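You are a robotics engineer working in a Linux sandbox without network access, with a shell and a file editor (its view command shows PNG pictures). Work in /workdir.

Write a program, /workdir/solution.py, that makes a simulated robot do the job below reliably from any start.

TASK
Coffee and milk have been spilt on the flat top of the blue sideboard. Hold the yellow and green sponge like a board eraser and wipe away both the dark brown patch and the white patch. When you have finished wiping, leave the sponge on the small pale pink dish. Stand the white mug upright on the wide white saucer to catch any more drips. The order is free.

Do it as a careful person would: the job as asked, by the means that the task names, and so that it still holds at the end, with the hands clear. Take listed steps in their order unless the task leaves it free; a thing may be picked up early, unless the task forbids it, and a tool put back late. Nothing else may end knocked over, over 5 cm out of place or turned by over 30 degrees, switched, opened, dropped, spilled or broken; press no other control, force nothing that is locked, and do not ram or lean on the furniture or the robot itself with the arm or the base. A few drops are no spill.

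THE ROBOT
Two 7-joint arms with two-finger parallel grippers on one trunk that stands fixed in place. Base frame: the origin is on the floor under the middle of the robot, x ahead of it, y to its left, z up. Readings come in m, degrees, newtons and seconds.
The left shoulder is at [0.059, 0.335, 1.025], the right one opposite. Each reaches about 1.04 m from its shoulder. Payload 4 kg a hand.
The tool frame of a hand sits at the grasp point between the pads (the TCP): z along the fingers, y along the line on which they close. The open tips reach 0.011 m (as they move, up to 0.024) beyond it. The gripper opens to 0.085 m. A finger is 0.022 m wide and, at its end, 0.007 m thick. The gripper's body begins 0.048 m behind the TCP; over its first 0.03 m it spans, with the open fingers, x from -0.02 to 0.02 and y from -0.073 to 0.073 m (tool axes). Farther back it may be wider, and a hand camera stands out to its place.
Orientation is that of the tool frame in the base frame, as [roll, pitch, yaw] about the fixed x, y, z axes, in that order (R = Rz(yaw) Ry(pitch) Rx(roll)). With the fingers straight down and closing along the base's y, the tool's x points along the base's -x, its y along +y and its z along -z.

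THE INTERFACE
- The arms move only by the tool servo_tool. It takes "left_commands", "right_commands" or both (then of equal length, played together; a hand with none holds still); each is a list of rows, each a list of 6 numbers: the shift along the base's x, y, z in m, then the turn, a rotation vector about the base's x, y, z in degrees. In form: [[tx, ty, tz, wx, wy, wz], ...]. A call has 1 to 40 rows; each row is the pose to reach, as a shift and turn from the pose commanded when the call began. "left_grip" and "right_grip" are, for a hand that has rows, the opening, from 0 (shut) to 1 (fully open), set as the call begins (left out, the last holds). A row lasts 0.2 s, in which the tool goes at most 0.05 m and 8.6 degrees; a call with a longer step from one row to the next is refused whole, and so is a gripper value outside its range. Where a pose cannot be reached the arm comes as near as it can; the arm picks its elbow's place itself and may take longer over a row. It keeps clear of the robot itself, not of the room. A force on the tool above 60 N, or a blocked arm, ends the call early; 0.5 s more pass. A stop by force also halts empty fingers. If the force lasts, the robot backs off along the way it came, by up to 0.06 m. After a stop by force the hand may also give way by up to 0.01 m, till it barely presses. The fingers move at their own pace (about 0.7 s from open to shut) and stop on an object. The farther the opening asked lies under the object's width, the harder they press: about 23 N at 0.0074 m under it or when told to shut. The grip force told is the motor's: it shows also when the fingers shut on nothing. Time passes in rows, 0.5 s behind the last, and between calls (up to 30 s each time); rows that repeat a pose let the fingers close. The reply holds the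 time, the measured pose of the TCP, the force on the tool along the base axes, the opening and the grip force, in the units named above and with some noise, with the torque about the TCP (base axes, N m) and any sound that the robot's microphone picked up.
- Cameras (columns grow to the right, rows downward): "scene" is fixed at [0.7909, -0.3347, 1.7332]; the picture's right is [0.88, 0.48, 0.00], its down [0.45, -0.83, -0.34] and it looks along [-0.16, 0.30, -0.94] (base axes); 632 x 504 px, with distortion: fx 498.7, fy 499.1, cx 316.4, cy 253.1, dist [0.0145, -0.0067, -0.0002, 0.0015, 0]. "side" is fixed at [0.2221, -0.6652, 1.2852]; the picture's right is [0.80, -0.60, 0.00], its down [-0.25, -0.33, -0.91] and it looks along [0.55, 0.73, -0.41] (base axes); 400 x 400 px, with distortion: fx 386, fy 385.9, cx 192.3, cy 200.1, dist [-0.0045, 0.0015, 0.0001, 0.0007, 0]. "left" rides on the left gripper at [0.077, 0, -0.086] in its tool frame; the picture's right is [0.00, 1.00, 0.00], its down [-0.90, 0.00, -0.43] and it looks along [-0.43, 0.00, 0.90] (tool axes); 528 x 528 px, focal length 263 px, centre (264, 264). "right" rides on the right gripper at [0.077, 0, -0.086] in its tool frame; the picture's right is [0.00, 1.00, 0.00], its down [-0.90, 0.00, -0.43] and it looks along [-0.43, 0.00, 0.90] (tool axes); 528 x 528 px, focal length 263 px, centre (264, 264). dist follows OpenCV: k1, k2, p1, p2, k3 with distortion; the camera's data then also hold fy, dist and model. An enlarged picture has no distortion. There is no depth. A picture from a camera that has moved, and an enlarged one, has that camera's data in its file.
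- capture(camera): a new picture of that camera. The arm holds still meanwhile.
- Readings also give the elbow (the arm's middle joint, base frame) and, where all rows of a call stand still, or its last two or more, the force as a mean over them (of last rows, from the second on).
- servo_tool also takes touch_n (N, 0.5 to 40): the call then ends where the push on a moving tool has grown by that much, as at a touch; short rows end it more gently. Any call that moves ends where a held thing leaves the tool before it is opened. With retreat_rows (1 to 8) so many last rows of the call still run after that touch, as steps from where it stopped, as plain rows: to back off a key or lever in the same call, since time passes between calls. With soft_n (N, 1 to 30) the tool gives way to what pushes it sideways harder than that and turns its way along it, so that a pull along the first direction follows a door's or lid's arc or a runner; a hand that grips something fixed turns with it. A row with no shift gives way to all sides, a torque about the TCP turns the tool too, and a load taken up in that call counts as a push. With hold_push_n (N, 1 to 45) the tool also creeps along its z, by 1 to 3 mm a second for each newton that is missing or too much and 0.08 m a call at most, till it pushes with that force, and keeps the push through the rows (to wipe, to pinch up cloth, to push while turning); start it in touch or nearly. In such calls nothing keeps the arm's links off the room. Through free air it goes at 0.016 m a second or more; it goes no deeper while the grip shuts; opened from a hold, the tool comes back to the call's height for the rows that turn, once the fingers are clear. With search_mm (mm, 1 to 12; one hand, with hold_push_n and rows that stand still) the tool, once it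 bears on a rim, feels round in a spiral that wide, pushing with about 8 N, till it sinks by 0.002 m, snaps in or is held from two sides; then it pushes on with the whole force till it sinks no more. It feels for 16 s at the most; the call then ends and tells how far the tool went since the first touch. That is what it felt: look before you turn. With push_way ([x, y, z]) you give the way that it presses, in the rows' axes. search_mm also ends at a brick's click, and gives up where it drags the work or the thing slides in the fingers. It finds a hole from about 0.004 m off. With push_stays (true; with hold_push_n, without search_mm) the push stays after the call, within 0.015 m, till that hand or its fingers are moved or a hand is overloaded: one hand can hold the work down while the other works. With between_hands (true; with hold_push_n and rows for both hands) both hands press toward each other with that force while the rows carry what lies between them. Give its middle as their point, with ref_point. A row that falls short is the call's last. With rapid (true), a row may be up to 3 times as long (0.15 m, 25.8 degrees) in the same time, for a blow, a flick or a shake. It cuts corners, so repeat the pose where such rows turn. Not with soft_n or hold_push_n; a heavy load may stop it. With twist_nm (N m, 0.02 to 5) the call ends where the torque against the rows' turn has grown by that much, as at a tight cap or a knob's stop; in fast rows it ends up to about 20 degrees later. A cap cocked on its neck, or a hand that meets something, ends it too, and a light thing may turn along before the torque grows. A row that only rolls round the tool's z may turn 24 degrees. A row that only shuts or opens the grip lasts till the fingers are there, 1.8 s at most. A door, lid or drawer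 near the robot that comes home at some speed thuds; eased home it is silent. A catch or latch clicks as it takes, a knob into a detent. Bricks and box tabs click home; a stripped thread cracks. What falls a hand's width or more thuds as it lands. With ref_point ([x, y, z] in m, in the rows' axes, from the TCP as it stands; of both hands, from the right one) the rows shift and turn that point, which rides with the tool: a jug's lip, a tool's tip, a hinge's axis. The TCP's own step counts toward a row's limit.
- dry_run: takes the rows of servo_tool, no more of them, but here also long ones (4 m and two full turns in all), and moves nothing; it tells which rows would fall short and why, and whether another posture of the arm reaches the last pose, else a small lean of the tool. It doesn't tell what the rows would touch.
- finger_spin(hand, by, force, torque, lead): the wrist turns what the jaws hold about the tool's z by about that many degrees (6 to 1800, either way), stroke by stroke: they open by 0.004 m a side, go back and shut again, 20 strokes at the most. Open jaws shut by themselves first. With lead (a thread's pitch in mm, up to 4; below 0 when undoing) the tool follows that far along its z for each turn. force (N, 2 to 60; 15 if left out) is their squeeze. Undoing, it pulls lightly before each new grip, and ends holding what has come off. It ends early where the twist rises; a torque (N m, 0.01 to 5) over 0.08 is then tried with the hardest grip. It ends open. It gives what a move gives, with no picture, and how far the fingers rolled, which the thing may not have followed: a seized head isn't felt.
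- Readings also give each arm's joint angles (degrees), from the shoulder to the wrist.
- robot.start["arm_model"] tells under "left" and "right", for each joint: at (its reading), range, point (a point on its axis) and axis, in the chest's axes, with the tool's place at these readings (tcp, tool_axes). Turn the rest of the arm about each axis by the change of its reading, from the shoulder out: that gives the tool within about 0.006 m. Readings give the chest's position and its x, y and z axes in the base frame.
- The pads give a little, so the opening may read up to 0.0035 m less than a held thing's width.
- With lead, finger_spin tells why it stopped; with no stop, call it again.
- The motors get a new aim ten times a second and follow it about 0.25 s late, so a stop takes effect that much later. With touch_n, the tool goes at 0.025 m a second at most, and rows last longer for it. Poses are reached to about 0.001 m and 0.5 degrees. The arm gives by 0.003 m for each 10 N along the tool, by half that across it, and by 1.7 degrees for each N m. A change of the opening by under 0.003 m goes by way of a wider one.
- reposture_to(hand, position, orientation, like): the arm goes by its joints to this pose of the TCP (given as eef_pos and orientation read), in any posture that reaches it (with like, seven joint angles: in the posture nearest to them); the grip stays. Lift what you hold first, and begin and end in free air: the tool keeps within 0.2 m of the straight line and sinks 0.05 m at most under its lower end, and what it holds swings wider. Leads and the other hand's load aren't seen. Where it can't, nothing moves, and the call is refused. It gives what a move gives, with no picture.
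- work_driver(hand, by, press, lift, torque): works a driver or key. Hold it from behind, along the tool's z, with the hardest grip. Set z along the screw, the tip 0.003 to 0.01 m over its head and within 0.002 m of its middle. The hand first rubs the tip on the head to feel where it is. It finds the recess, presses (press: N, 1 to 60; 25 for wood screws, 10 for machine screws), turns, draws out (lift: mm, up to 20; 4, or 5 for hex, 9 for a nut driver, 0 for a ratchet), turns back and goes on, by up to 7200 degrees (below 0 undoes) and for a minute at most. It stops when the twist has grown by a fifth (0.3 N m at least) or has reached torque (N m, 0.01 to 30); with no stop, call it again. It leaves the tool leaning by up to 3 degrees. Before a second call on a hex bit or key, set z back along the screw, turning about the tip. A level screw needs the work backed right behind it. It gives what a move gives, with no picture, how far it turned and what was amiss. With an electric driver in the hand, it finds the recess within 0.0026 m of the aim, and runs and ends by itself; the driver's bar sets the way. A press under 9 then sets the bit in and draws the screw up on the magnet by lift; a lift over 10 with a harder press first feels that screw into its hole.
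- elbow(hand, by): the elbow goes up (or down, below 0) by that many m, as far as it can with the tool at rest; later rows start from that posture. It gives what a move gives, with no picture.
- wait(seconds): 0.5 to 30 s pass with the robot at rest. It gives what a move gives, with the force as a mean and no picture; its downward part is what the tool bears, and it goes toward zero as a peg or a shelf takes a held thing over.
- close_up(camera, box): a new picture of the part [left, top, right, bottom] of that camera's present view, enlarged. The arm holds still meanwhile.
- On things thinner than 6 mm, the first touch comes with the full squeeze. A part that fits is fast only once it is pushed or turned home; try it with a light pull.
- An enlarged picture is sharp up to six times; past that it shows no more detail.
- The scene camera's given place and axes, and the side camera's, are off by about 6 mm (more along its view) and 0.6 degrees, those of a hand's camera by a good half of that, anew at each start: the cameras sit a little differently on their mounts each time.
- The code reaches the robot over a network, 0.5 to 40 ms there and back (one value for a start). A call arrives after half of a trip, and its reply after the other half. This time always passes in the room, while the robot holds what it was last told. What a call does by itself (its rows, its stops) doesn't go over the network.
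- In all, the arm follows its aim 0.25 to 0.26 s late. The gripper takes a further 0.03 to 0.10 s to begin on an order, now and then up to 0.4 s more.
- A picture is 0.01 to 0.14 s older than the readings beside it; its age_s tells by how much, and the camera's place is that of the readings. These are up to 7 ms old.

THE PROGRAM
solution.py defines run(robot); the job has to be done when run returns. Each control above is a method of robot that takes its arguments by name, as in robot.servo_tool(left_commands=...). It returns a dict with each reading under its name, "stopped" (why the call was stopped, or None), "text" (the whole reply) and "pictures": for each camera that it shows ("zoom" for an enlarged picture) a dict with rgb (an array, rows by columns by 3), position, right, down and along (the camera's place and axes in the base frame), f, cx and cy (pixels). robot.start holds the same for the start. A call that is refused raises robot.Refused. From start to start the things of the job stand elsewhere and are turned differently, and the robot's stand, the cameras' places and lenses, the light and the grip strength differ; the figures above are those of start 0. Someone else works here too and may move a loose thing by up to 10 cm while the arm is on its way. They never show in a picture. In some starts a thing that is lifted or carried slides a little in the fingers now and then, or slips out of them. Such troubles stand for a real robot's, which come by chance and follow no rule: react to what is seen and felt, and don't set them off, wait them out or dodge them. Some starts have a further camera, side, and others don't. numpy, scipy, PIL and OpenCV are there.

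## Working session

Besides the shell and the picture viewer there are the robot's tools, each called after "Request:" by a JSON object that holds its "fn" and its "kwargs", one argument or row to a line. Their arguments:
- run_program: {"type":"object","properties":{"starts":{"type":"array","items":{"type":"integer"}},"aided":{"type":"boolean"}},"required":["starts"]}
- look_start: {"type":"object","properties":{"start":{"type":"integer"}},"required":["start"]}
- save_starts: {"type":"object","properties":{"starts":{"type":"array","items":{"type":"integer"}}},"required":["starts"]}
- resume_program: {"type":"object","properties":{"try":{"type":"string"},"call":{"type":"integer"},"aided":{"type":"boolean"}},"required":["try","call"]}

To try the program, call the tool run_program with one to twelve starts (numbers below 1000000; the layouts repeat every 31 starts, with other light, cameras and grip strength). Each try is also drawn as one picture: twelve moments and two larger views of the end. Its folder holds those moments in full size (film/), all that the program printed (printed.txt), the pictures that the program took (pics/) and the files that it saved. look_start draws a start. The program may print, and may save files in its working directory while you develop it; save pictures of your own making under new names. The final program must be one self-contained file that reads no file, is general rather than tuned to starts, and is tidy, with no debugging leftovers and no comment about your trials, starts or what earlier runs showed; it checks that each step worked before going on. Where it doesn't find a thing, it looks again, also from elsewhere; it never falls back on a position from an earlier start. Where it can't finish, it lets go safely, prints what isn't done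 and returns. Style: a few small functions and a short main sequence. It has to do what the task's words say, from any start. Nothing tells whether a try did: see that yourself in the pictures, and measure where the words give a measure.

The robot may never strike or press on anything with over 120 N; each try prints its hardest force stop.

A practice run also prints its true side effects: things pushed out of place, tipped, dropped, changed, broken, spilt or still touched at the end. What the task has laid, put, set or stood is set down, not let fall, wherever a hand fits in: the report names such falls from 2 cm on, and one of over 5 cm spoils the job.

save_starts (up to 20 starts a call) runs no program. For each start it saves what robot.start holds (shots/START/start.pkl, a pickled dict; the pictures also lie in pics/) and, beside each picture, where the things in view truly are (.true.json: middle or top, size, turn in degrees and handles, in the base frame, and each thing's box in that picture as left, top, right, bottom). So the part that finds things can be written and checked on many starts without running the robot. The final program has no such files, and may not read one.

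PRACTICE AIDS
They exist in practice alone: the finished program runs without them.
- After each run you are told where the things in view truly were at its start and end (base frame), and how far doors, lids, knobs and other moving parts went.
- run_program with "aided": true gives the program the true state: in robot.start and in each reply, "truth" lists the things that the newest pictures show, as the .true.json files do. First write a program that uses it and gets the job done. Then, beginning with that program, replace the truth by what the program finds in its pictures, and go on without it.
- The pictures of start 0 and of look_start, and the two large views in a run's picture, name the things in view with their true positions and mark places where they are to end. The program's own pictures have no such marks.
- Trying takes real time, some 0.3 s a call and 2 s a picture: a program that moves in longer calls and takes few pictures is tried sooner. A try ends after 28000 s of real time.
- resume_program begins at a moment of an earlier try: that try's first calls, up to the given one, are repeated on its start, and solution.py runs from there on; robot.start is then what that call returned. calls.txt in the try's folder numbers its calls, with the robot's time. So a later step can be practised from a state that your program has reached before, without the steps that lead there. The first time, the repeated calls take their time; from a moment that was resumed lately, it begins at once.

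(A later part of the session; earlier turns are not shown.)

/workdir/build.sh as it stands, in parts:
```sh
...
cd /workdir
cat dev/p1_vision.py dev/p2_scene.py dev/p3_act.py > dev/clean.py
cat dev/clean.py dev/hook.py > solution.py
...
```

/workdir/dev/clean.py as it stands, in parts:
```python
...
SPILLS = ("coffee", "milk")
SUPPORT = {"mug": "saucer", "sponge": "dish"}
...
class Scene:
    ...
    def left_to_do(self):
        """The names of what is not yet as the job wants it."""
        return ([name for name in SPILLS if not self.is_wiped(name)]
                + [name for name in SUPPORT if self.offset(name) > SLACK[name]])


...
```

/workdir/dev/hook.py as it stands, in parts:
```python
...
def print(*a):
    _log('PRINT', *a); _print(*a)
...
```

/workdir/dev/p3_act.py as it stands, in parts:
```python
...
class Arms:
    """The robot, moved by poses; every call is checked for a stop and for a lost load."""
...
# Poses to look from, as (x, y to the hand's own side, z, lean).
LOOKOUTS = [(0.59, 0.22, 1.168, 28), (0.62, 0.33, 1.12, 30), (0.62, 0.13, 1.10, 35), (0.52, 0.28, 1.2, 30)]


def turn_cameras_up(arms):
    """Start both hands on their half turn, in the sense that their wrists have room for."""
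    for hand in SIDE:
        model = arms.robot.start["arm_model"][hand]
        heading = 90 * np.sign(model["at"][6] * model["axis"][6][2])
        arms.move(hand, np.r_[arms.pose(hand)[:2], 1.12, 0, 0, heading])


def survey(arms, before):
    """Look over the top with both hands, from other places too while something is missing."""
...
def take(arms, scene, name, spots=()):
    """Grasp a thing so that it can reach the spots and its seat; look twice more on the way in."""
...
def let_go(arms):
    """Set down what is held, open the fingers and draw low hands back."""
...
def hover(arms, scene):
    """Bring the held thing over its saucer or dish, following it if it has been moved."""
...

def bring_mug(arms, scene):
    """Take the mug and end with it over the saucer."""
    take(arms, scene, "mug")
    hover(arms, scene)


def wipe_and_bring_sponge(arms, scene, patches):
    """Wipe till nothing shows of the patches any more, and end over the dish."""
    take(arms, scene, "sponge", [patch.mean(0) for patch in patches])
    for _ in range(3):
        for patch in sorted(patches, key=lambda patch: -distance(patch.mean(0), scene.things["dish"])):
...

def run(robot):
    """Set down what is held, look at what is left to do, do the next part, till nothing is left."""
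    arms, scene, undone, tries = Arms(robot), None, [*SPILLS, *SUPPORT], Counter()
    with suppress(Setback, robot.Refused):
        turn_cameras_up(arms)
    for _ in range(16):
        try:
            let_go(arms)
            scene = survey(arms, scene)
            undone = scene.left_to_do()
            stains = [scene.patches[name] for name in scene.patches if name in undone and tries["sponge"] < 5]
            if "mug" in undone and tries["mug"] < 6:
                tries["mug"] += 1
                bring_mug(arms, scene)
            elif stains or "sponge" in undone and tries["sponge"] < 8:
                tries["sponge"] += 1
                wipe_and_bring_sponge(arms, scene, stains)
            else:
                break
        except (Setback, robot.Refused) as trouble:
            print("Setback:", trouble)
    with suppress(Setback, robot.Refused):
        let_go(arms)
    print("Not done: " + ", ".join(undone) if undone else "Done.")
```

View /workdir/runs/020_start199/film.png

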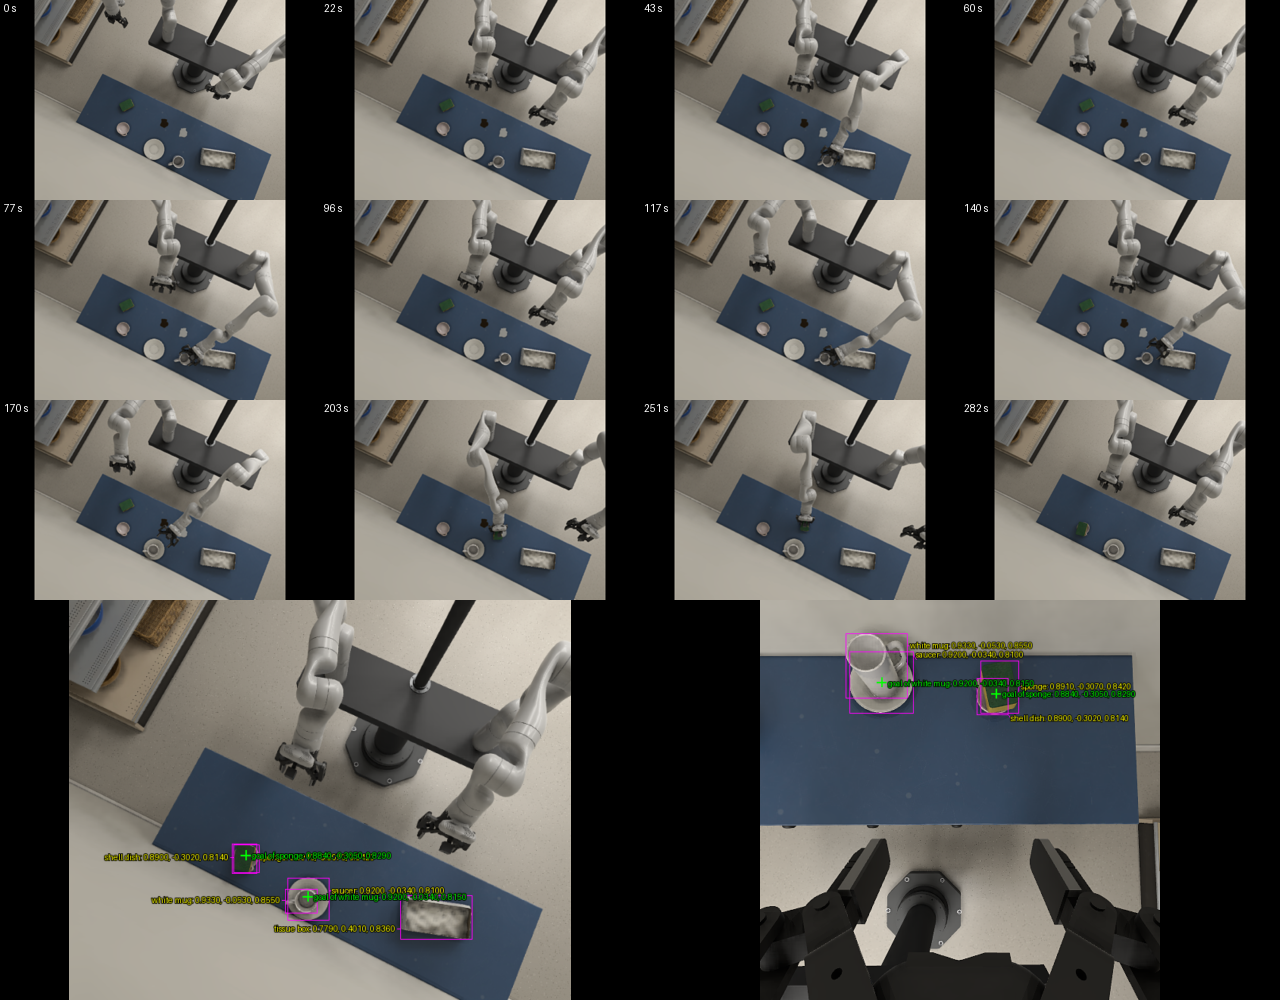

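```bash
cd /workdir && python3 - <<'EOF'
s = open('dev/p3_act.py').read()
i = s.index('def run(robot):')
s = s[:i] + '''def do_next_part(arms, scene, undone, tries):
    """Work with the mug first, then with the sponge; tell whether there was anything left to try."""
    wiping = tries["sponge"] < TRIES - 3    # the last tries are kept for putting the sponge away
    stains = [patch for name, patch in scene.patches.items() if wiping and name in undone]
    if "mug" in undone and tries["mug"] < TRIES:
        tries["mug"] += 1
        take(arms, scene, "mug")
        hover(arms, scene)
    elif stains or "sponge" in undone and tries["sponge"] < TRIES:
        tries["sponge"] += 1
        take(arms, scene, "sponge", [patch.mean(0) for patch in stains])
        wipe_and_hover(arms, scene, stains)
    else:
        return False
    return True


def run(robot):
    """Set down what is held, look at what is left to do and do the next part, till all is done."""
    arms, scene, undone, tries = Arms(robot), None, [*SPILLS, *SUPPORT], Counter()
    with suppress(Setback, robot.Refused):
        turn_cameras_up(arms)
    for _ in range(2 * TRIES + 4):
        try:
            let_go(arms)
            scene = survey(arms, scene)
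            undone = scene.left_to_do()
            if not do_next_part(arms, scene, undone, tries):
                break
        except (Setback, robot.Refused) as trouble:
            print("Setback:", trouble)
    with suppress(Setback, robot.Refused):
        let_go(arms)
    print("Not done: " + ", ".join(undone) if undone else "Done.")
'''
def rep(a, b):
    global s
    assert s.count(a) == 1, a
    s = s.replace(a, b)
rep('''def bring_mug(arms, scene):
    """Take the mug and end with it over the saucer."""
    take(arms, scene, "mug")
    hover(arms, scene)


def wipe_and_bring_sponge(arms, scene, patches):
    """Wipe till nothing shows of the patches any more, and end over the dish."""
    take(arms, scene, "sponge", [patch.mean(0) for patch in patches])
''', '''def wipe_and_hover(arms, scene, patches):
    """Wipe till nothing shows of the patches any more, and end with the sponge over the dish."""
''')
rep('''(0.52, 0.28, 1.2, 30)]
''', '''(0.52, 0.28, 1.2, 30)]
TRIES = 10      # how often the mug, and the sponge, may be gone for
''')
open('dev/p3_act.py', 'w').write(s)
EOF
./build.sh && sed -n '/planning/,$p' dev/clean.py
```

```text
798 dev/clean.py
# ---------------------------------------------------------------- planning

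# Boxes as two corners: HAND in tool axes from the finger to the wrist, BULK in a load's own axes.
HAND = np.array([[[-11, 42.5, -30], [11, 55, 12]], [[-20, 44, -60], [20, 75, -25]],
                 [[-20, 32, -60], [20, 75, -36]], [[-20, -75, -100], [20, 75, -47]],
                 [[-38, -38, -100], [38, 38, -78]], [[-56, -20, -150], [98, 20, -85]],
                 [[-47, -47, -350], [47, 47, -100]]]) / 1000
BULK = {"mug": np.array([[[-39, -18, 0], [39, 18, 97]], [[-18, -39, 0], [18, 39, 97]],
                         [[-31, -31, 0], [31, 31, 97]], [[39, -6, 20], [76, 6, 89]]]) / 1000,
        "sponge": np.array([[[-48, -36, -6], [48, 36, 50]]]) / 1000}
HEADINGS = np.arange(-90, 91, 5)
LEANS = {"mug": np.arange(10, 76, 5), "sponge": np.arange(0, 51, 5)}
HOLD = {"mug": 0.076, "sponge": 0.032}      # the grasp point's height above the thing's foot
SQUEEZE = {"mug": 0.066, "sponge": 0.041}   # the opening that holds the thing firmly
LEVER = {"mug": 0.783, "sponge": 0.85}      # the longest lever at which the shoulder lifts the thing
PALM = 0.042                                # how far behind the grasp point the mug's rim may reach
Grip = namedtuple("Grip", "hand name height lean yaw")


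def gap(poses, boxes, obstacles, wall, floor=TOP):
    """For each pose, the least gap from its boxes (mirrored in y) to obstacles, wall and floor."""
    turns = turn_of(poses)
    local = (obstacles - poses[:, None, :3]) @ turns
    local[..., 1] = abs(local[..., 1])
    gaps = [np.maximum(low - local, local - high).max(2).min(1) for low, high in boxes]
    corners = np.concatenate([grid(*box.T) for box in boxes])
    x, _, z = (turns @ np.r_[corners, corners * [1, -1, 1]].T + poses[:, :3, None]).swapaxes(0, 1)
    return np.min(gaps + [wall - x.max(1), z.min(1) - floor], 0)


def wrist(poses):
    return poses[..., :3] - 0.31 * turn_of(poses)[..., 2]


def stretch(hand, name, poses):
    """How awkward each pose is for the arm: 1 or more where it cannot reach or lift the thing."""
    shoulder = np.array([0.059, 0.335 * SIDE[hand], 1.025])
    spare = 0.735 - np.linalg.norm(wrist(poses) - shoulder, axis=1)
    lever = (2 * distance(wrist(poses), shoulder) + distance(poses, shoulder)) / 3
    askew = poses[:, 5] - bearing(poses[:, :3] - shoulder)
    return np.exp(-spare / 0.015) + np.exp((lever - LEVER[name]) / 0.006) + (askew / 200) ** 2


def strain(scene, hand, name, poses, avoid=(), grip=None):
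    """The stretch, and 1 or more on top where the hand or what it grips would touch something."""
    obstacles = np.concatenate([scene.obstacles(name), *avoid])
    room = gap(poses, HAND[1:] if grip else HAND, obstacles, scene.wall)
    if grip:
        loads = poses * [1, 1, 1, 0, 0, 1] + [0, 0, -grip.height, 180, 0, grip.yaw]
        room = np.minimum(room, gap(loads, BULK[name], obstacles, scene.wall + 0.005, 0))
    return stretch(hand, name, poses) + np.exp(-room / 0.006)


def holding_at(spots, height, leans, headings=HEADINGS):
    """Hand poses that hold a thing upright with its foot at each of the spots."""
    return np.concatenate([grid([x], [y], [z + height], [0], leans, headings) for x, y, z in spots])


def grasping(holds, place):
    """Hand poses meant for a level thing at the origin, moved and tilted to the thing's place."""
    turns = tilt_of(place) * Rotation.from_matrix(turn_of(holds))
    return pose_of(place[:3] + tilt_of(place).apply(holds[..., :3]), turns.as_euler("xyz", degrees=True))


def backed(pose, way):
    """The pose drawn back along the fingers; from 0.1 m on, also raised above all things."""
    back = pose - np.r_[way * turn_of(pose)[:, 2], 0, 0, 0]
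    back[2] = max(back[2], TOP + 0.15 * (way >= 0.1))
    return back


def ways_to_hold(name, yaw):
    """The holds that fit a thing, and the points of it that the hand must not run into."""
    if name == "mug":
        holds = grid([0], [0], HOLD[name] + np.arange(4) * 0.004, [0], LEANS[name], HEADINGS)
        lean, depth = np.radians(holds[:, 4]), 0.097 - holds[:, 2]
        return holds[0.039 * np.sin(lean) + depth * np.cos(lean) < PALM], HANDLE_SKIN
    headings = (yaw + np.r_[-20:21:5, 160:201:5] + 180) % 360 - 180
    twists = [0, -8, 8, -15, 15]
    return grid([0], [0], [HOLD[name]], twists, LEANS[name], headings[abs(headings) < 115]), SOLID[name]


def rate_holds(scene, name, hand, goals):
    """(cost, hand, hold) for each way to take a thing; the cost counts the goals to be reached."""
    place, leans = scene.things[name], LEANS[name]
    holds, own = ways_to_hold(name, place[3])
    cost = strain(scene, hand, name, grasping(holds, place), placed(own, place))
    holds, cost = holds[cost < 1], cost[cost < 1]
    cost += ((holds[:, 4] - 30) / 120) ** 2 + abs(holds[:, 3]) / 8 + 25 * holds[:, 2]
    for goal in goals:
        there = strain(scene, hand, name, holding_at([goal], HOLD[name], leans))
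        there = there.reshape(len(leans), -1).min(1)
        cost += np.interp(holds[:, 4], leans, np.where(there < 1, there, 3))
    return [(value, hand, hold) for value, hold in zip(cost, holds)]


def plan_grasp(arms, scene, name, hands, goals):
    """The cheapest hold that an arm reaches, as (hand, hold, the hand's pose)."""
    ways = [way for hand in hands for way in rate_holds(scene, name, hand, goals)]
    ways.sort(key=lambda way: way[0])
    for _, hand, hold in ways[:5] + ways[5:100:5]:
        pose = grasping(hold, scene.things[name])
        if arms.can_reach(hand, backed(pose, 0.11), pose, pose + 0.03 * UP):
            return hand, hold, pose
    raise Setback(f"no hand gets at the {name}")


def plan_seat(scene, grip, spots, avoid=()):
    """The hand pose that best sets the held thing down on one of the spots, or None."""
    poses = holding_at(spots, grip.height, [grip.lean], HEADINGS[::2])
    cost = np.maximum(strain(scene, grip.hand, grip.name, poses + 0.025 * UP, avoid, grip),
                      strain(scene, grip.hand, grip.name, poses, avoid))
    best = (cost + 9 * (cost > 1) + 3 * distance(poses, MIDDLE)).argmin()
    return poses[best] if cost[best] <= 1 else None


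def plan_carry(scene, grip, start, goal):
    """The lowest way, straight or with one bend, on which hand and load pass all things."""
    ways = []
    aside = np.r_[np.cross(goal[:3] - start[:3], UP[:3]), 0, 0, 0] / (distance(start, goal) + 0.01)
    for lift, bend in grid([0.03, 0.045, 0.06, 0.09, 0.125], [0, -0.04, 0.04, -0.09, 0.09, -0.15, 0.15]):
        way = np.array([start, (start + goal) / 2 + bend * aside, goal])
        way[:, 2:5] = TOP + grip.height + lift, 0, grip.lean
        cost = strain(scene, grip.hand, grip.name, between(way, 0.02), grip=grip)
        ways.append((cost.max() + cost.mean() + 20 * lift + 2 * abs(bend), cost.max(), way))
    _, worst, way = min(ways, key=lambda entry: entry[0])
    if worst > 2:
        raise Setback(f"there is no free way for the {grip.name}")
    return way


def plan_strokes(scene, grip, patch):
    """The turning points of strokes across the patch, in three lanes, as wide as there is room."""
    middle, scales, plans = (patch.min(0) + patch.max(0)) / 2, np.linspace(1, 0, 9), []
    for heading in HEADINGS[::2]:
        along, across, _ = abs(placed(patch - middle, [0, 0, 0, -heading, 0, 0])[0]).max(0)
        ends = grid([-1, 0, 1], [-1, 1], [0]) * [max(along - 0.025, 0.01), across + 0.012, 0]
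        spots = placed(ends[:, None] * scales[:, None], np.r_[middle, heading, 0, 0]).reshape(-1, 3)
        poses = holding_at(spots, grip.height, [grip.lean], [heading])
        cost = strain(scene, grip.hand, grip.name, poses, grip=grip)
        widest = (cost.reshape(len(ends), -1) < 0.4).argmax(1)
        chosen = widest + np.arange(len(ends)) * len(scales)
        if cost[chosen].max() < 0.4:
            plans.append((cost[chosen].mean() - scales[widest].sum(), poses[chosen]))
    if not plans:
        raise Setback("the sponge, as it is held, does not get at a patch")
    return min(plans, key=lambda plan: plan[0])[1]


# ---------------------------------------------------------------- moving

def span(change):
    """The size of a change of pose, with 150 degrees counted as 1 m."""
    return max(np.linalg.norm(change[:3]), np.linalg.norm(change[3:]) / 150)


def between(poses, step):
    """The poses after the first, with more put in so that no step is longer than given."""
    poses = np.array(poses)
    poses[:, 5] = np.unwrap(poses[:, 5], period=360)
    return np.concatenate([np.linspace(a, b, int(span(b - a) / step) + 2)[1:]
                           for a, b in zip(poses, poses[1:])])


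def rows(start, poses):
    """The poses as rows for servo_tool."""
    turns = Rotation.from_matrix(turn_of(poses) @ turn_of(start).T).as_rotvec(degrees=True)
    return np.c_[poses[:, :3] - start[:3], turns].tolist()


class Arms:
    """The robot, moved by poses; every call is checked for a stop and for a lost load."""

    def __init__(self, robot):
        self.robot, self.readings, self.grip, self.cameras = robot, robot.start, None, {}
        self.aim = {hand: self.pose(hand) for hand in SIDE}

    def pose(self, hand):
        return pose_of(self.readings[hand + "_eef_pos"], self.readings[hand + "_orientation"])

    def can_reach(self, hand, *poses):
        reply = self.robot.dry_run(**{hand + "_commands": rows(self.aim[hand], np.array(poses))})
        return "every row is in reach" in reply["text"]

    def send(self, hand, poses, **options):
        commands = {hand + "_commands": rows(self.aim[hand], poses)}
        self.readings = self.robot.servo_tool(**commands, **options)
        stopped = self.readings["stopped"]
        self.aim[hand] = self.pose(hand) if stopped else (poses[-1] + 180) % 360 - 180
        if self.grip and self.readings[self.grip.hand + "_grip_force"] < 1.5:
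            name, self.grip = self.grip.name, None
            raise Setback(f"the {name} is not in the fingers")
        if stopped and "touch_n" not in options:
            raise Setback(stopped)
        return bool(stopped)

    def follow(self, hand, poses, step, **options):
        """Go through the poses; with touch_n, tell whether something was touched on the way."""
        path = between([self.aim[hand], *poses, poses[-1], poses[-1]], step)
        return any(self.send(hand, part, **options) for part in np.array_split(path, len(path) // 40 + 1))

    def move(self, hand, *poses, step=0.04):
        """Go through the poses and make sure that the hand is at the last one."""
        for way, allowed in ((poses, 0.003), (poses[-1:], 0.01)):
            self.follow(hand, way, step)
            if span((self.pose(hand) - poses[-1]) * [1, 1, 1, 0.4, 0.4, 0.4]) < allowed:
                return
            self.aim[hand] = self.pose(hand)
        raise Setback(f"the {hand} hand fell short of its aim")

    def set_opening(self, hand, width):
        self.send(hand, np.tile(self.aim[hand], (6, 1)), **{hand + "_grip": width / 0.085})

    def make_way(self, busy, *poses):
        """Bring the other hand to where it is clear of the busy one's poses and sees them."""
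        side, poses = -SIDE[busy], np.array([self.aim[busy], *poses])
        out = max((side * poses[:, 1]).max() + 0.36, (side * wrist(poses)[:, 1]).max() + 0.28)
        self.move(OTHER[busy], np.array([0.57, side * min(out, 0.65), 1.17, 0, 28, -15 * side]))

    def view(self, hand):
        picture, pose = self.robot.capture(camera=hand)["pictures"][hand], self.pose(hand)
        if hand not in self.cameras:
            self.cameras[hand] = calibrate(picture, pose)
        shift, white = self.cameras[hand]
        return View(picture, turn_of(pose) @ shift, white)


# ---------------------------------------------------------------- steps

# Poses to look from, as (x, y to the hand's own side, z, lean).
LOOKOUTS = [(0.59, 0.22, 1.168, 28), (0.62, 0.33, 1.12, 30), (0.62, 0.13, 1.10, 35), (0.52, 0.28, 1.2, 30)]
TRIES = 10      # how often the mug, and the sponge, may be gone for


def turn_cameras_up(arms):
    """Start both hands on their half turn, in the sense that their wrists have room for."""
    for hand in SIDE:
        model = arms.robot.start["arm_model"][hand]
        heading = 90 * np.sign(model["at"][6] * model["axis"][6][2])
        arms.move(hand, np.r_[arms.pose(hand)[:2], 1.12, 0, 0, heading])


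def survey(arms, before):
    """Look over the top with both hands, from other places too while something is missing."""
    scenes = []
    for x, y, z, lean in LOOKOUTS:
        for hand in sorted(SIDE, key=lambda hand: SIDE[hand] * arms.aim[hand][1]):
            arms.move(hand, np.array([x, y * SIDE[hand], z, 0, lean, 0]))
        with suppress(Setback):
            scenes.append(Scene([arms.view(hand) for hand in SIDE], before))
            if len(scenes[-1].things) == len(SOLID) and len(scenes[-1].patches) == len(SPILLS):
                break
    if not scenes:
        raise Setback("the hand cameras give no usable view of the top")
    return max(scenes, key=lambda scene: (len(scene.things), len(scene.patches)))


def look_closer(arms, scene, hand, name):
    if not scene.locate(name, [arms.view(hand)], within=0.025):
        raise Setback(f"the {name} is no longer where it was")


def take(arms, scene, name, spots=()):
    """Grasp a thing so that it can reach the spots and its seat; look twice more on the way in."""
    if not {name, SUPPORT[name]} <= set(scene.things):
        raise Setback(f"the {name} or the {SUPPORT[name]} is not to be seen")
    goals = [*spots, scene.seat(name)]
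    hand, hold, grasp = plan_grasp(arms, scene, name, SIDE, goals)
    arms.make_way(hand, backed(grasp, 0.11))
    arms.move(hand, backed(grasp, 0.11))
    look_closer(arms, scene, hand, name)
    hand, hold, grasp = plan_grasp(arms, scene, name, [hand], goals)
    arms.move(hand, backed(grasp, 0.11), backed(grasp, 0.06))
    look_closer(arms, scene, hand, name)
    grasp = grasping(hold, scene.things[name])
    if arms.follow(hand, [backed(grasp, 0.055), grasp], 0.01, touch_n=4):
        raise Setback(f"the open hand met something on its way to the {name}")
    arms.grip = Grip(hand, name, hold[2], hold[4], scene.things[name][3] - hold[5] if name == "mug" else 0)
    arms.set_opening(hand, SQUEEZE[name])
    if hold[3]:     # a twisted hold only serves to fetch the thing out of a tight place
        put_aside(arms, scene)


def carry(arms, scene, goal):
    """Bring the held thing to just above a pose; the mug goes slowly and stops at any touch."""
    hand = arms.grip.hand
    way = plan_carry(scene, arms.grip, arms.aim[hand], goal)
    arms.make_way(hand, *way)
    if arms.grip.name == "mug":
        arms.move(hand, way[0], step=0.02)
        weight = -arms.readings[hand + "_contact_force"][2]
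        if weight < 1.2 or arms.follow(hand, way[1:], 0.02, touch_n=2):
            raise Setback("the mug does not hang free in the fingers")
        way = way[-1:]
    arms.move(hand, *way, step=0.02)


def touch_down(arms):
    """Lower the held thing till it bears on something; tell how high above the top that is."""
    hand, name, height = arms.grip[:3]
    low = arms.aim[hand].copy()
    low[2] = TOP + height - 0.012
    arms.follow(hand, [low], 0.01, touch_n=3 if name == "mug" else 2)
    return arms.pose(hand)[2] - height - TOP


def let_go(arms):
    """Set down what is held, open the fingers and draw low hands back."""
    if arms.grip:
        with suppress(Setback):
            touch_down(arms)
    arms.grip = None
    for hand in SIDE:
        if arms.readings[hand + "_gripper_width"] < 0.082:
            arms.set_opening(hand, 0.085)
        pose = arms.aim[hand]
        if pose[2] < TOP + 0.145:
            arms.move(hand, backed(pose, 0.06), backed(pose, 0.11), step=0.015)


def put_aside(arms, scene):
    """Bring the held thing over a free spot near the middle, to be set down and taken anew."""
    spots = MAP[::16, ::16][scene.inset[::16, ::16] > 0.06]
    flat = [placed(SOLID[name], scene.things[name])[0] for name in SUPPORT.values() if name in scene.things]
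    avoid = [points + [0, 0, 0.03] for points in flat + [patch[::10] for patch in scene.patches.values()]]
    goal = plan_seat(scene, arms.grip, spots[distance(spots, MIDDLE) < 0.22], avoid)
    if goal is not None:
        carry(arms, scene, goal)
    raise Setback(f"the {arms.grip.name} has to be taken anew")


def hover(arms, scene):
    """Bring the held thing over its saucer or dish, following it if it has been moved."""
    grip = arms.grip
    for _ in range(4):
        seat = scene.seat(grip.name)
        goal = plan_seat(scene, grip, [seat])
        if goal is None:
            break
        carry(arms, scene, goal)
        arms.make_way(grip.hand)
        pose, view = arms.pose(grip.hand), arms.view(OTHER[grip.hand])
        scene.things[grip.name] = np.r_[pose[:2], pose[2] - grip.height, pose[5] + grip.yaw, 0, 0]
        scene.locate(SUPPORT[grip.name], [view], within=0.13)
        if distance(scene.seat(grip.name), seat) < SLACK[grip.name]:
            scene.things[SUPPORT[grip.name]][:2] = seat[:2]
            return view
    put_aside(arms, scene)


def scrub(arms, scene, patch):
    """Press the sponge flat on the top and rub it to and fro across the patch."""
    hand = arms.grip.hand
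    strokes = plan_strokes(scene, arms.grip, patch)
    carry(arms, scene, strokes[0])
    if not -0.005 < touch_down(arms) < 0.017:
        raise Setback("the sponge does not lie flat on the top")
    strokes[:, 2] = arms.aim[hand][2]
    arms.follow(hand, np.tile(strokes, (3, 1)), 0.016, hold_push_n=6, push_way=[0, 0, -1])
    arms.aim[hand][2] = arms.pose(hand)[2] - 0.002


def wipe_and_hover(arms, scene, patches):
    """Wipe till nothing shows of the patches any more, and end with the sponge over the dish."""
    for _ in range(3):
        for patch in sorted(patches, key=lambda patch: -distance(patch.mean(0), scene.things["dish"])):
            scrub(arms, scene, patch)
        view = hover(arms, scene)
        patches = [patch for patch in patches if scene.is_stained(patch, view)]
        if not patches:
            return


def do_next_part(arms, scene, undone, tries):
    """Work with the mug first, then with the sponge; tell whether there was anything left to try."""
    wiping = tries["sponge"] < TRIES - 3    # the last tries are kept for putting the sponge away
    stains = [patch for name, patch in scene.patches.items() if wiping and name in undone]
    if "mug" in undone and tries["mug"] < TRIES:
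        tries["mug"] += 1
        take(arms, scene, "mug")
        hover(arms, scene)
    elif stains or "sponge" in undone and tries["sponge"] < TRIES:
        tries["sponge"] += 1
        take(arms, scene, "sponge", [patch.mean(0) for patch in stains])
        wipe_and_hover(arms, scene, stains)
    else:
        return False
    return True


def run(robot):
    """Set down what is held, look at what is left to do and do the next part, till all is done."""
    arms, scene, undone, tries = Arms(robot), None, [*SPILLS, *SUPPORT], Counter()
    with suppress(Setback, robot.Refused):
        turn_cameras_up(arms)
    for _ in range(2 * TRIES + 4):
        try:
            let_go(arms)
            scene = survey(arms, scene)
            undone = scene.left_to_do()
            if not do_next_part(arms, scene, undone, tries):
                break
        except (Setback, robot.Refused) as trouble:
            print("Setback:", trouble)
    with suppress(Setback, robot.Refused):
        let_go(arms)
    print("Not done: " + ", ".join(undone) if undone else "Done.")
```

Request:
{"fn": "run_program", "kwargs": {
  "starts": [218,220,221,224,227,231,233,230,248,257,267,256],
  "aided": true
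}}

```text
start 218: the program ran to its end; ended at 164 s after 62 calls; force stops 0; side effects: none; picture: runs/021_start218/film.png
truly, at the start (base frame, m): sponge middle [0.652, -0.166, 0.816]; shell dish middle [0.654, -0.341, 0.814], turned 163.0 degrees; white mug middle [0.884, 0.168, 0.849], turned 137.0 degrees; saucer middle [0.83, -0.065, 0.81], turned 113.0 degrees; tissue box middle [0.729, 0.401, 0.836], turned -72.0 degrees
truly, at the end (base frame, m): sponge middle [0.664, -0.344, 0.842]; shell dish middle [0.654, -0.341, 0.814], turned 163.0 degrees; white mug middle [0.819, -0.054, 0.855], turned 137.0 degrees; saucer middle [0.83, -0.065, 0.81], turned 113.0 degrees; tissue box middle [0.729, 0.401, 0.836], turned -72.0 degrees
Done.

start 220: the program ran to its end; ended at 350 s after 238 calls; force stops 0; side effects: none; picture: runs/021_start220/film.png
truly, at the start (base frame, m): sponge middle [0.662, -0.221, 0.816]; shell dish middle [0.82, -0.238, 0.814], turned 36.0 degrees; white mug middle [0.831, 0.079, 0.849], turned -7.0 degrees; saucer middle [0.865, -0.066, 0.81], turned 173.0 degrees
truly, at the end (base frame, m): sponge middle [0.812, -0.243, 0.842]; shell dish middle [0.82, -0.238, 0.814], turned 36.0 degrees; white mug middle [0.878, -0.08, 0.855], turned -34.0 degrees; saucer middle [0.865, -0.066, 0.81], turned 173.0 degrees; tissue box middle [0.729, 0.351, 0.836], turned -72.0 degrees
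Setback: the right hand fell short of its aim
Setback: the right hand fell short of its aim
Setback: the right hand fell short of its aim
Setback: the right hand fell short of its aim
Setback: the right hand fell short of its aim
Setback: the right hand fell short of its aim
Setback: the right hand fell short of its aim
Not done: coffee, milk

start 221: the program ran to its end; ended at 216 s after 95 calls; force stops 0; side effects: none; picture: runs/021_start221/film.png
truly, at the start (base frame, m): sponge middle [0.568, -0.045, 0.816]; shell dish middle [0.773, -0.274, 0.814], turned 172.0 degrees; white mug middle [0.887, 0.142, 0.849], turned 164.0 degrees; saucer middle [0.846, -0.059, 0.81], turned -109.0 degrees
truly, at the end (base frame, m): sponge middle [0.779, -0.273, 0.842]; shell dish middle [0.773, -0.274, 0.814], turned 172.0 degrees; white mug middle [0.835, -0.046, 0.855], turned 138.0 degrees; saucer middle [0.846, -0.059, 0.81], turned -109.0 degrees; tissue box middle [0.729, 0.401, 0.836], turned -72.0 degrees
Setback: the mug does not hang free in the fingers
Done.

start 224: the program ran to its end; ended at 171 s after 65 calls; force stops 0; side effects: none; picture: runs/021_start224/film.png
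truly, at the start (base frame, m): sponge middle [0.69, -0.251, 0.816]; shell dish middle [0.887, -0.227, 0.814], turned 79.0 degrees; white mug middle [0.815, 0.179, 0.849], turned 156.0 degrees; saucer middle [0.87, -0.009, 0.81], turned -37.0 degrees; tissue box middle [0.729, 0.452, 0.836], turned -72.0 degrees; top wrapping sideboard drawer middle [0.674, 0.1, 0.63], slid to 0.0 (shut 0.0, open 0.308)
truly, at the end (base frame, m): sponge middle [0.89, -0.235, 0.842]; shell dish middle [0.887, -0.227, 0.814], turned 79.0 degrees; white mug middle [0.858, 0.002, 0.855], turned 141.0 degrees; saucer middle [0.87, -0.009, 0.81], turned -37.0 degrees; tissue box middle [0.729, 0.452, 0.836], turned -72.0 degrees
truly, parts that move: top wrapping sideboard drawer slides from 0 (shut) to 308 (open) mm: 0 at the start, 0 to 0 on the way, 0 at the end; right wrapping sideboard door turns from 0 (shut) to 108 (open) degrees: 0 at the start, 0 to 0 on the way, 0 at the end
Done.

start 227: the program ran to its end; ended at 168 s after 68 calls; force stops 0; side effects: none; picture: runs/021_start227/film.png
truly, at the start (base frame, m): sponge middle [0.615, -0.25, 0.816]; shell dish middle [0.797, -0.272, 0.814], turned 131.0 degrees; white mug middle [0.872, 0.13, 0.849], turned -87.0 degrees; saucer middle [0.854, -0.053, 0.81], turned 135.0 degrees
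truly, at the end (base frame, m): sponge middle [0.804, -0.276, 0.842]; shell dish middle [0.797, -0.272, 0.814], turned 131.0 degrees; white mug middle [0.861, -0.068, 0.855], turned -72.0 degrees; saucer middle [0.854, -0.053, 0.81], turned 135.0 degrees; tissue box middle [0.729, 0.402, 0.836], turned -72.0 degrees
Done.

start 231: the program ran to its end; ended at 175 s after 70 calls; force stops 0; side effects: none; picture: runs/021_start231/film.png
truly, at the start (base frame, m): sponge middle [0.653, -0.474, 0.816]; shell dish middle [0.657, -0.27, 0.814], turned -30.0 degrees; white mug middle [0.818, 0.088, 0.849], turned -154.0 degrees; saucer middle [0.849, -0.114, 0.81], turned -77.0 degrees
truly, at the end (base frame, m): sponge middle [0.65, -0.268, 0.842]; shell dish middle [0.657, -0.27, 0.814], turned -30.0 degrees; white mug middle [0.83, -0.123, 0.855], turned -168.0 degrees; saucer middle [0.849, -0.114, 0.81], turned -77.0 degrees; tissue box middle [0.729, 0.351, 0.836], turned -72.0 degrees
truly, parts that move: top wrapping sideboard drawer slides from 0 (shut) to 308 (open) mm: 0 at the start, 0 to 0 on the way, 0 at the end; right wrapping sideboard door turns from 0 (shut) to 108 (open) degrees: 0 at the start, 0 to 0 on the way, 0 at the end
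Done.

start 233: the program ran to its end; ended at 159 s after 63 calls; force stops 0; side effects: none; picture: runs/021_start233/film.png
truly, at the start (base frame, m): sponge middle [0.574, -0.165, 0.816]; shell dish middle [0.717, -0.34, 0.814], turned 56.0 degrees; white mug middle [0.884, 0.172, 0.849], turned -15.0 degrees; saucer middle [0.832, -0.009, 0.81], turned 29.0 degrees; tissue box middle [0.729, 0.401, 0.836], turned -72.0 degrees
truly, at the end (base frame, m): sponge middle [0.707, -0.346, 0.842]; shell dish middle [0.717, -0.34, 0.814], turned 56.0 degrees; white mug middle [0.846, -0.015, 0.855], turned -20.0 degrees; saucer middle [0.832, -0.009, 0.81], turned 29.0 degrees; tissue box middle [0.729, 0.401, 0.836], turned -72.0 degrees
Done.

start 230: the program ran to its end; ended at 195 s after 82 calls; force stops 0; side effects: none; picture: runs/021_start230/film.png
truly, at the start (base frame, m): sponge middle [0.72, -0.362, 0.816]; shell dish middle [0.89, -0.302, 0.814], turned 28.0 degrees; white mug middle [0.929, 0.139, 0.849], turned -45.0 degrees; saucer middle [0.92, -0.034, 0.81], turned 3.0 degrees
truly, at the end (base frame, m): sponge middle [0.887, -0.306, 0.842]; shell dish middle [0.89, -0.302, 0.814], turned 28.0 degrees; white mug middle [0.935, -0.048, 0.855], turned -44.0 degrees; saucer middle [0.92, -0.034, 0.81], turned 3.0 degrees; tissue box middle [0.779, 0.401, 0.836], turned -72.0 degrees
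truly, parts that move: top wrapping sideboard drawer slides from 0 (shut) to 308 (open) mm: 0 at the start, 0 to 0 on the way, 0 at the end; right wrapping sideboard door turns from 0 (shut) to 108 (open) degrees: 0 at the start, 0 to 0 on the way, 0 at the end; middle wrapping sideboard drawer slides from 0 (shut) to 308 (open) mm: 0 at the start, 0 to 0 on the way, 0 at the end
Setback: the mug is not in the fingers
Done.

start 248: the program ran to its end; ended at 174 s after 65 calls; force stops 0; side effects: none; picture: runs/021_start248/film.png
truly, at the start (base frame, m): sponge middle [0.684, -0.175, 0.816]; shell dish middle [0.831, -0.313, 0.814], turned 166.0 degrees; white mug middle [0.842, 0.133, 0.849], turned 102.0 degrees; saucer middle [0.851, -0.111, 0.81], turned 156.0 degrees
truly, at the end (base frame, m): sponge middle [0.842, -0.317, 0.842]; shell dish middle [0.831, -0.313, 0.814], turned 166.0 degrees; white mug middle [0.863, -0.095, 0.855], turned 62.0 degrees; saucer middle [0.851, -0.111, 0.81], turned 156.0 degrees; tissue box middle [0.729, 0.401, 0.836], turned -72.0 degrees
Done.

start 257: the program ran to its end; ended at 167 s after 66 calls; force stops 0; side effects: none; picture: runs/021_start257/film.png
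truly, at the start (base frame, m): sponge middle [0.588, -0.314, 0.816]; shell dish middle [0.872, -0.34, 0.814], turned 19.0 degrees; white mug middle [0.904, 0.402, 0.849], turned 106.0 degrees; saucer middle [0.835, 0.142, 0.81], turned -126.0 degrees; tissue box middle [0.729, 0.451, 0.836], turned -72.0 degrees
truly, at the end (base frame, m): sponge middle [0.867, -0.34, 0.842]; shell dish middle [0.872, -0.34, 0.814], turned 19.0 degrees; white mug middle [0.832, 0.162, 0.855], turned 111.0 degrees; saucer middle [0.835, 0.142, 0.81], turned -126.0 degrees; tissue box middle [0.729, 0.451, 0.836], turned -72.0 degrees
Done.

start 267: the program ran to its end; ended at 184 s after 77 calls; force stops 0; side effects: none; picture: runs/021_start267/film.png
truly, at the start (base frame, m): sponge middle [0.598, -0.187, 0.816]; shell dish middle [0.785, -0.242, 0.814], turned -3.0 degrees; white mug middle [0.901, 0.353, 0.849], turned 116.0 degrees; saucer middle [0.85, 0.084, 0.81], turned -167.0 degrees; tissue box middle [0.729, 0.401, 0.836], turned -72.0 degrees
truly, at the end (base frame, m): sponge middle [0.78, -0.242, 0.842]; shell dish middle [0.785, -0.242, 0.814], turned -3.0 degrees; white mug middle [0.839, 0.097, 0.855], turned 138.0 degrees; saucer middle [0.85, 0.084, 0.81], turned -167.0 degrees; tissue box middle [0.729, 0.401, 0.836], turned -72.0 degrees
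Setback: the mug is no longer where it was
Done.

start 256: the program ran to its end; ended at 176 s after 66 calls; force stops 0; side effects: none; picture: runs/021_start256/film.png
truly, at the start (base frame, m): sponge middle [0.673, -0.242, 0.816]; shell dish middle [0.842, -0.347, 0.814], turned -113.0 degrees; white mug middle [0.87, 0.209, 0.849], turned -145.0 degrees; saucer middle [0.85, -0.117, 0.81], turned 4.0 degrees
truly, at the end (base frame, m): sponge middle [0.846, -0.337, 0.842]; shell dish middle [0.842, -0.347, 0.814], turned -113.0 degrees; white mug middle [0.834, -0.108, 0.855], turned 160.0 degrees; saucer middle [0.85, -0.117, 0.81], turned 4.0 degrees; tissue box middle [0.729, 0.451, 0.836], turned -72.0 degrees
truly, parts that move: top wrapping sideboard drawer slides from 0 (shut) to 308 (open) mm: 0 at the start, 0 to 0 on the way, 0 at the end; right wrapping sideboard door turns from 0 (shut) to 108 (open) degrees: 0 at the start, 0 to 0 on the way, 0 at the end; middle wrapping sideboard drawer slides from 0 (shut) to 308 (open) mm: 0 at the start, 0 to 0 on the way, 0 at the end
Done.
```

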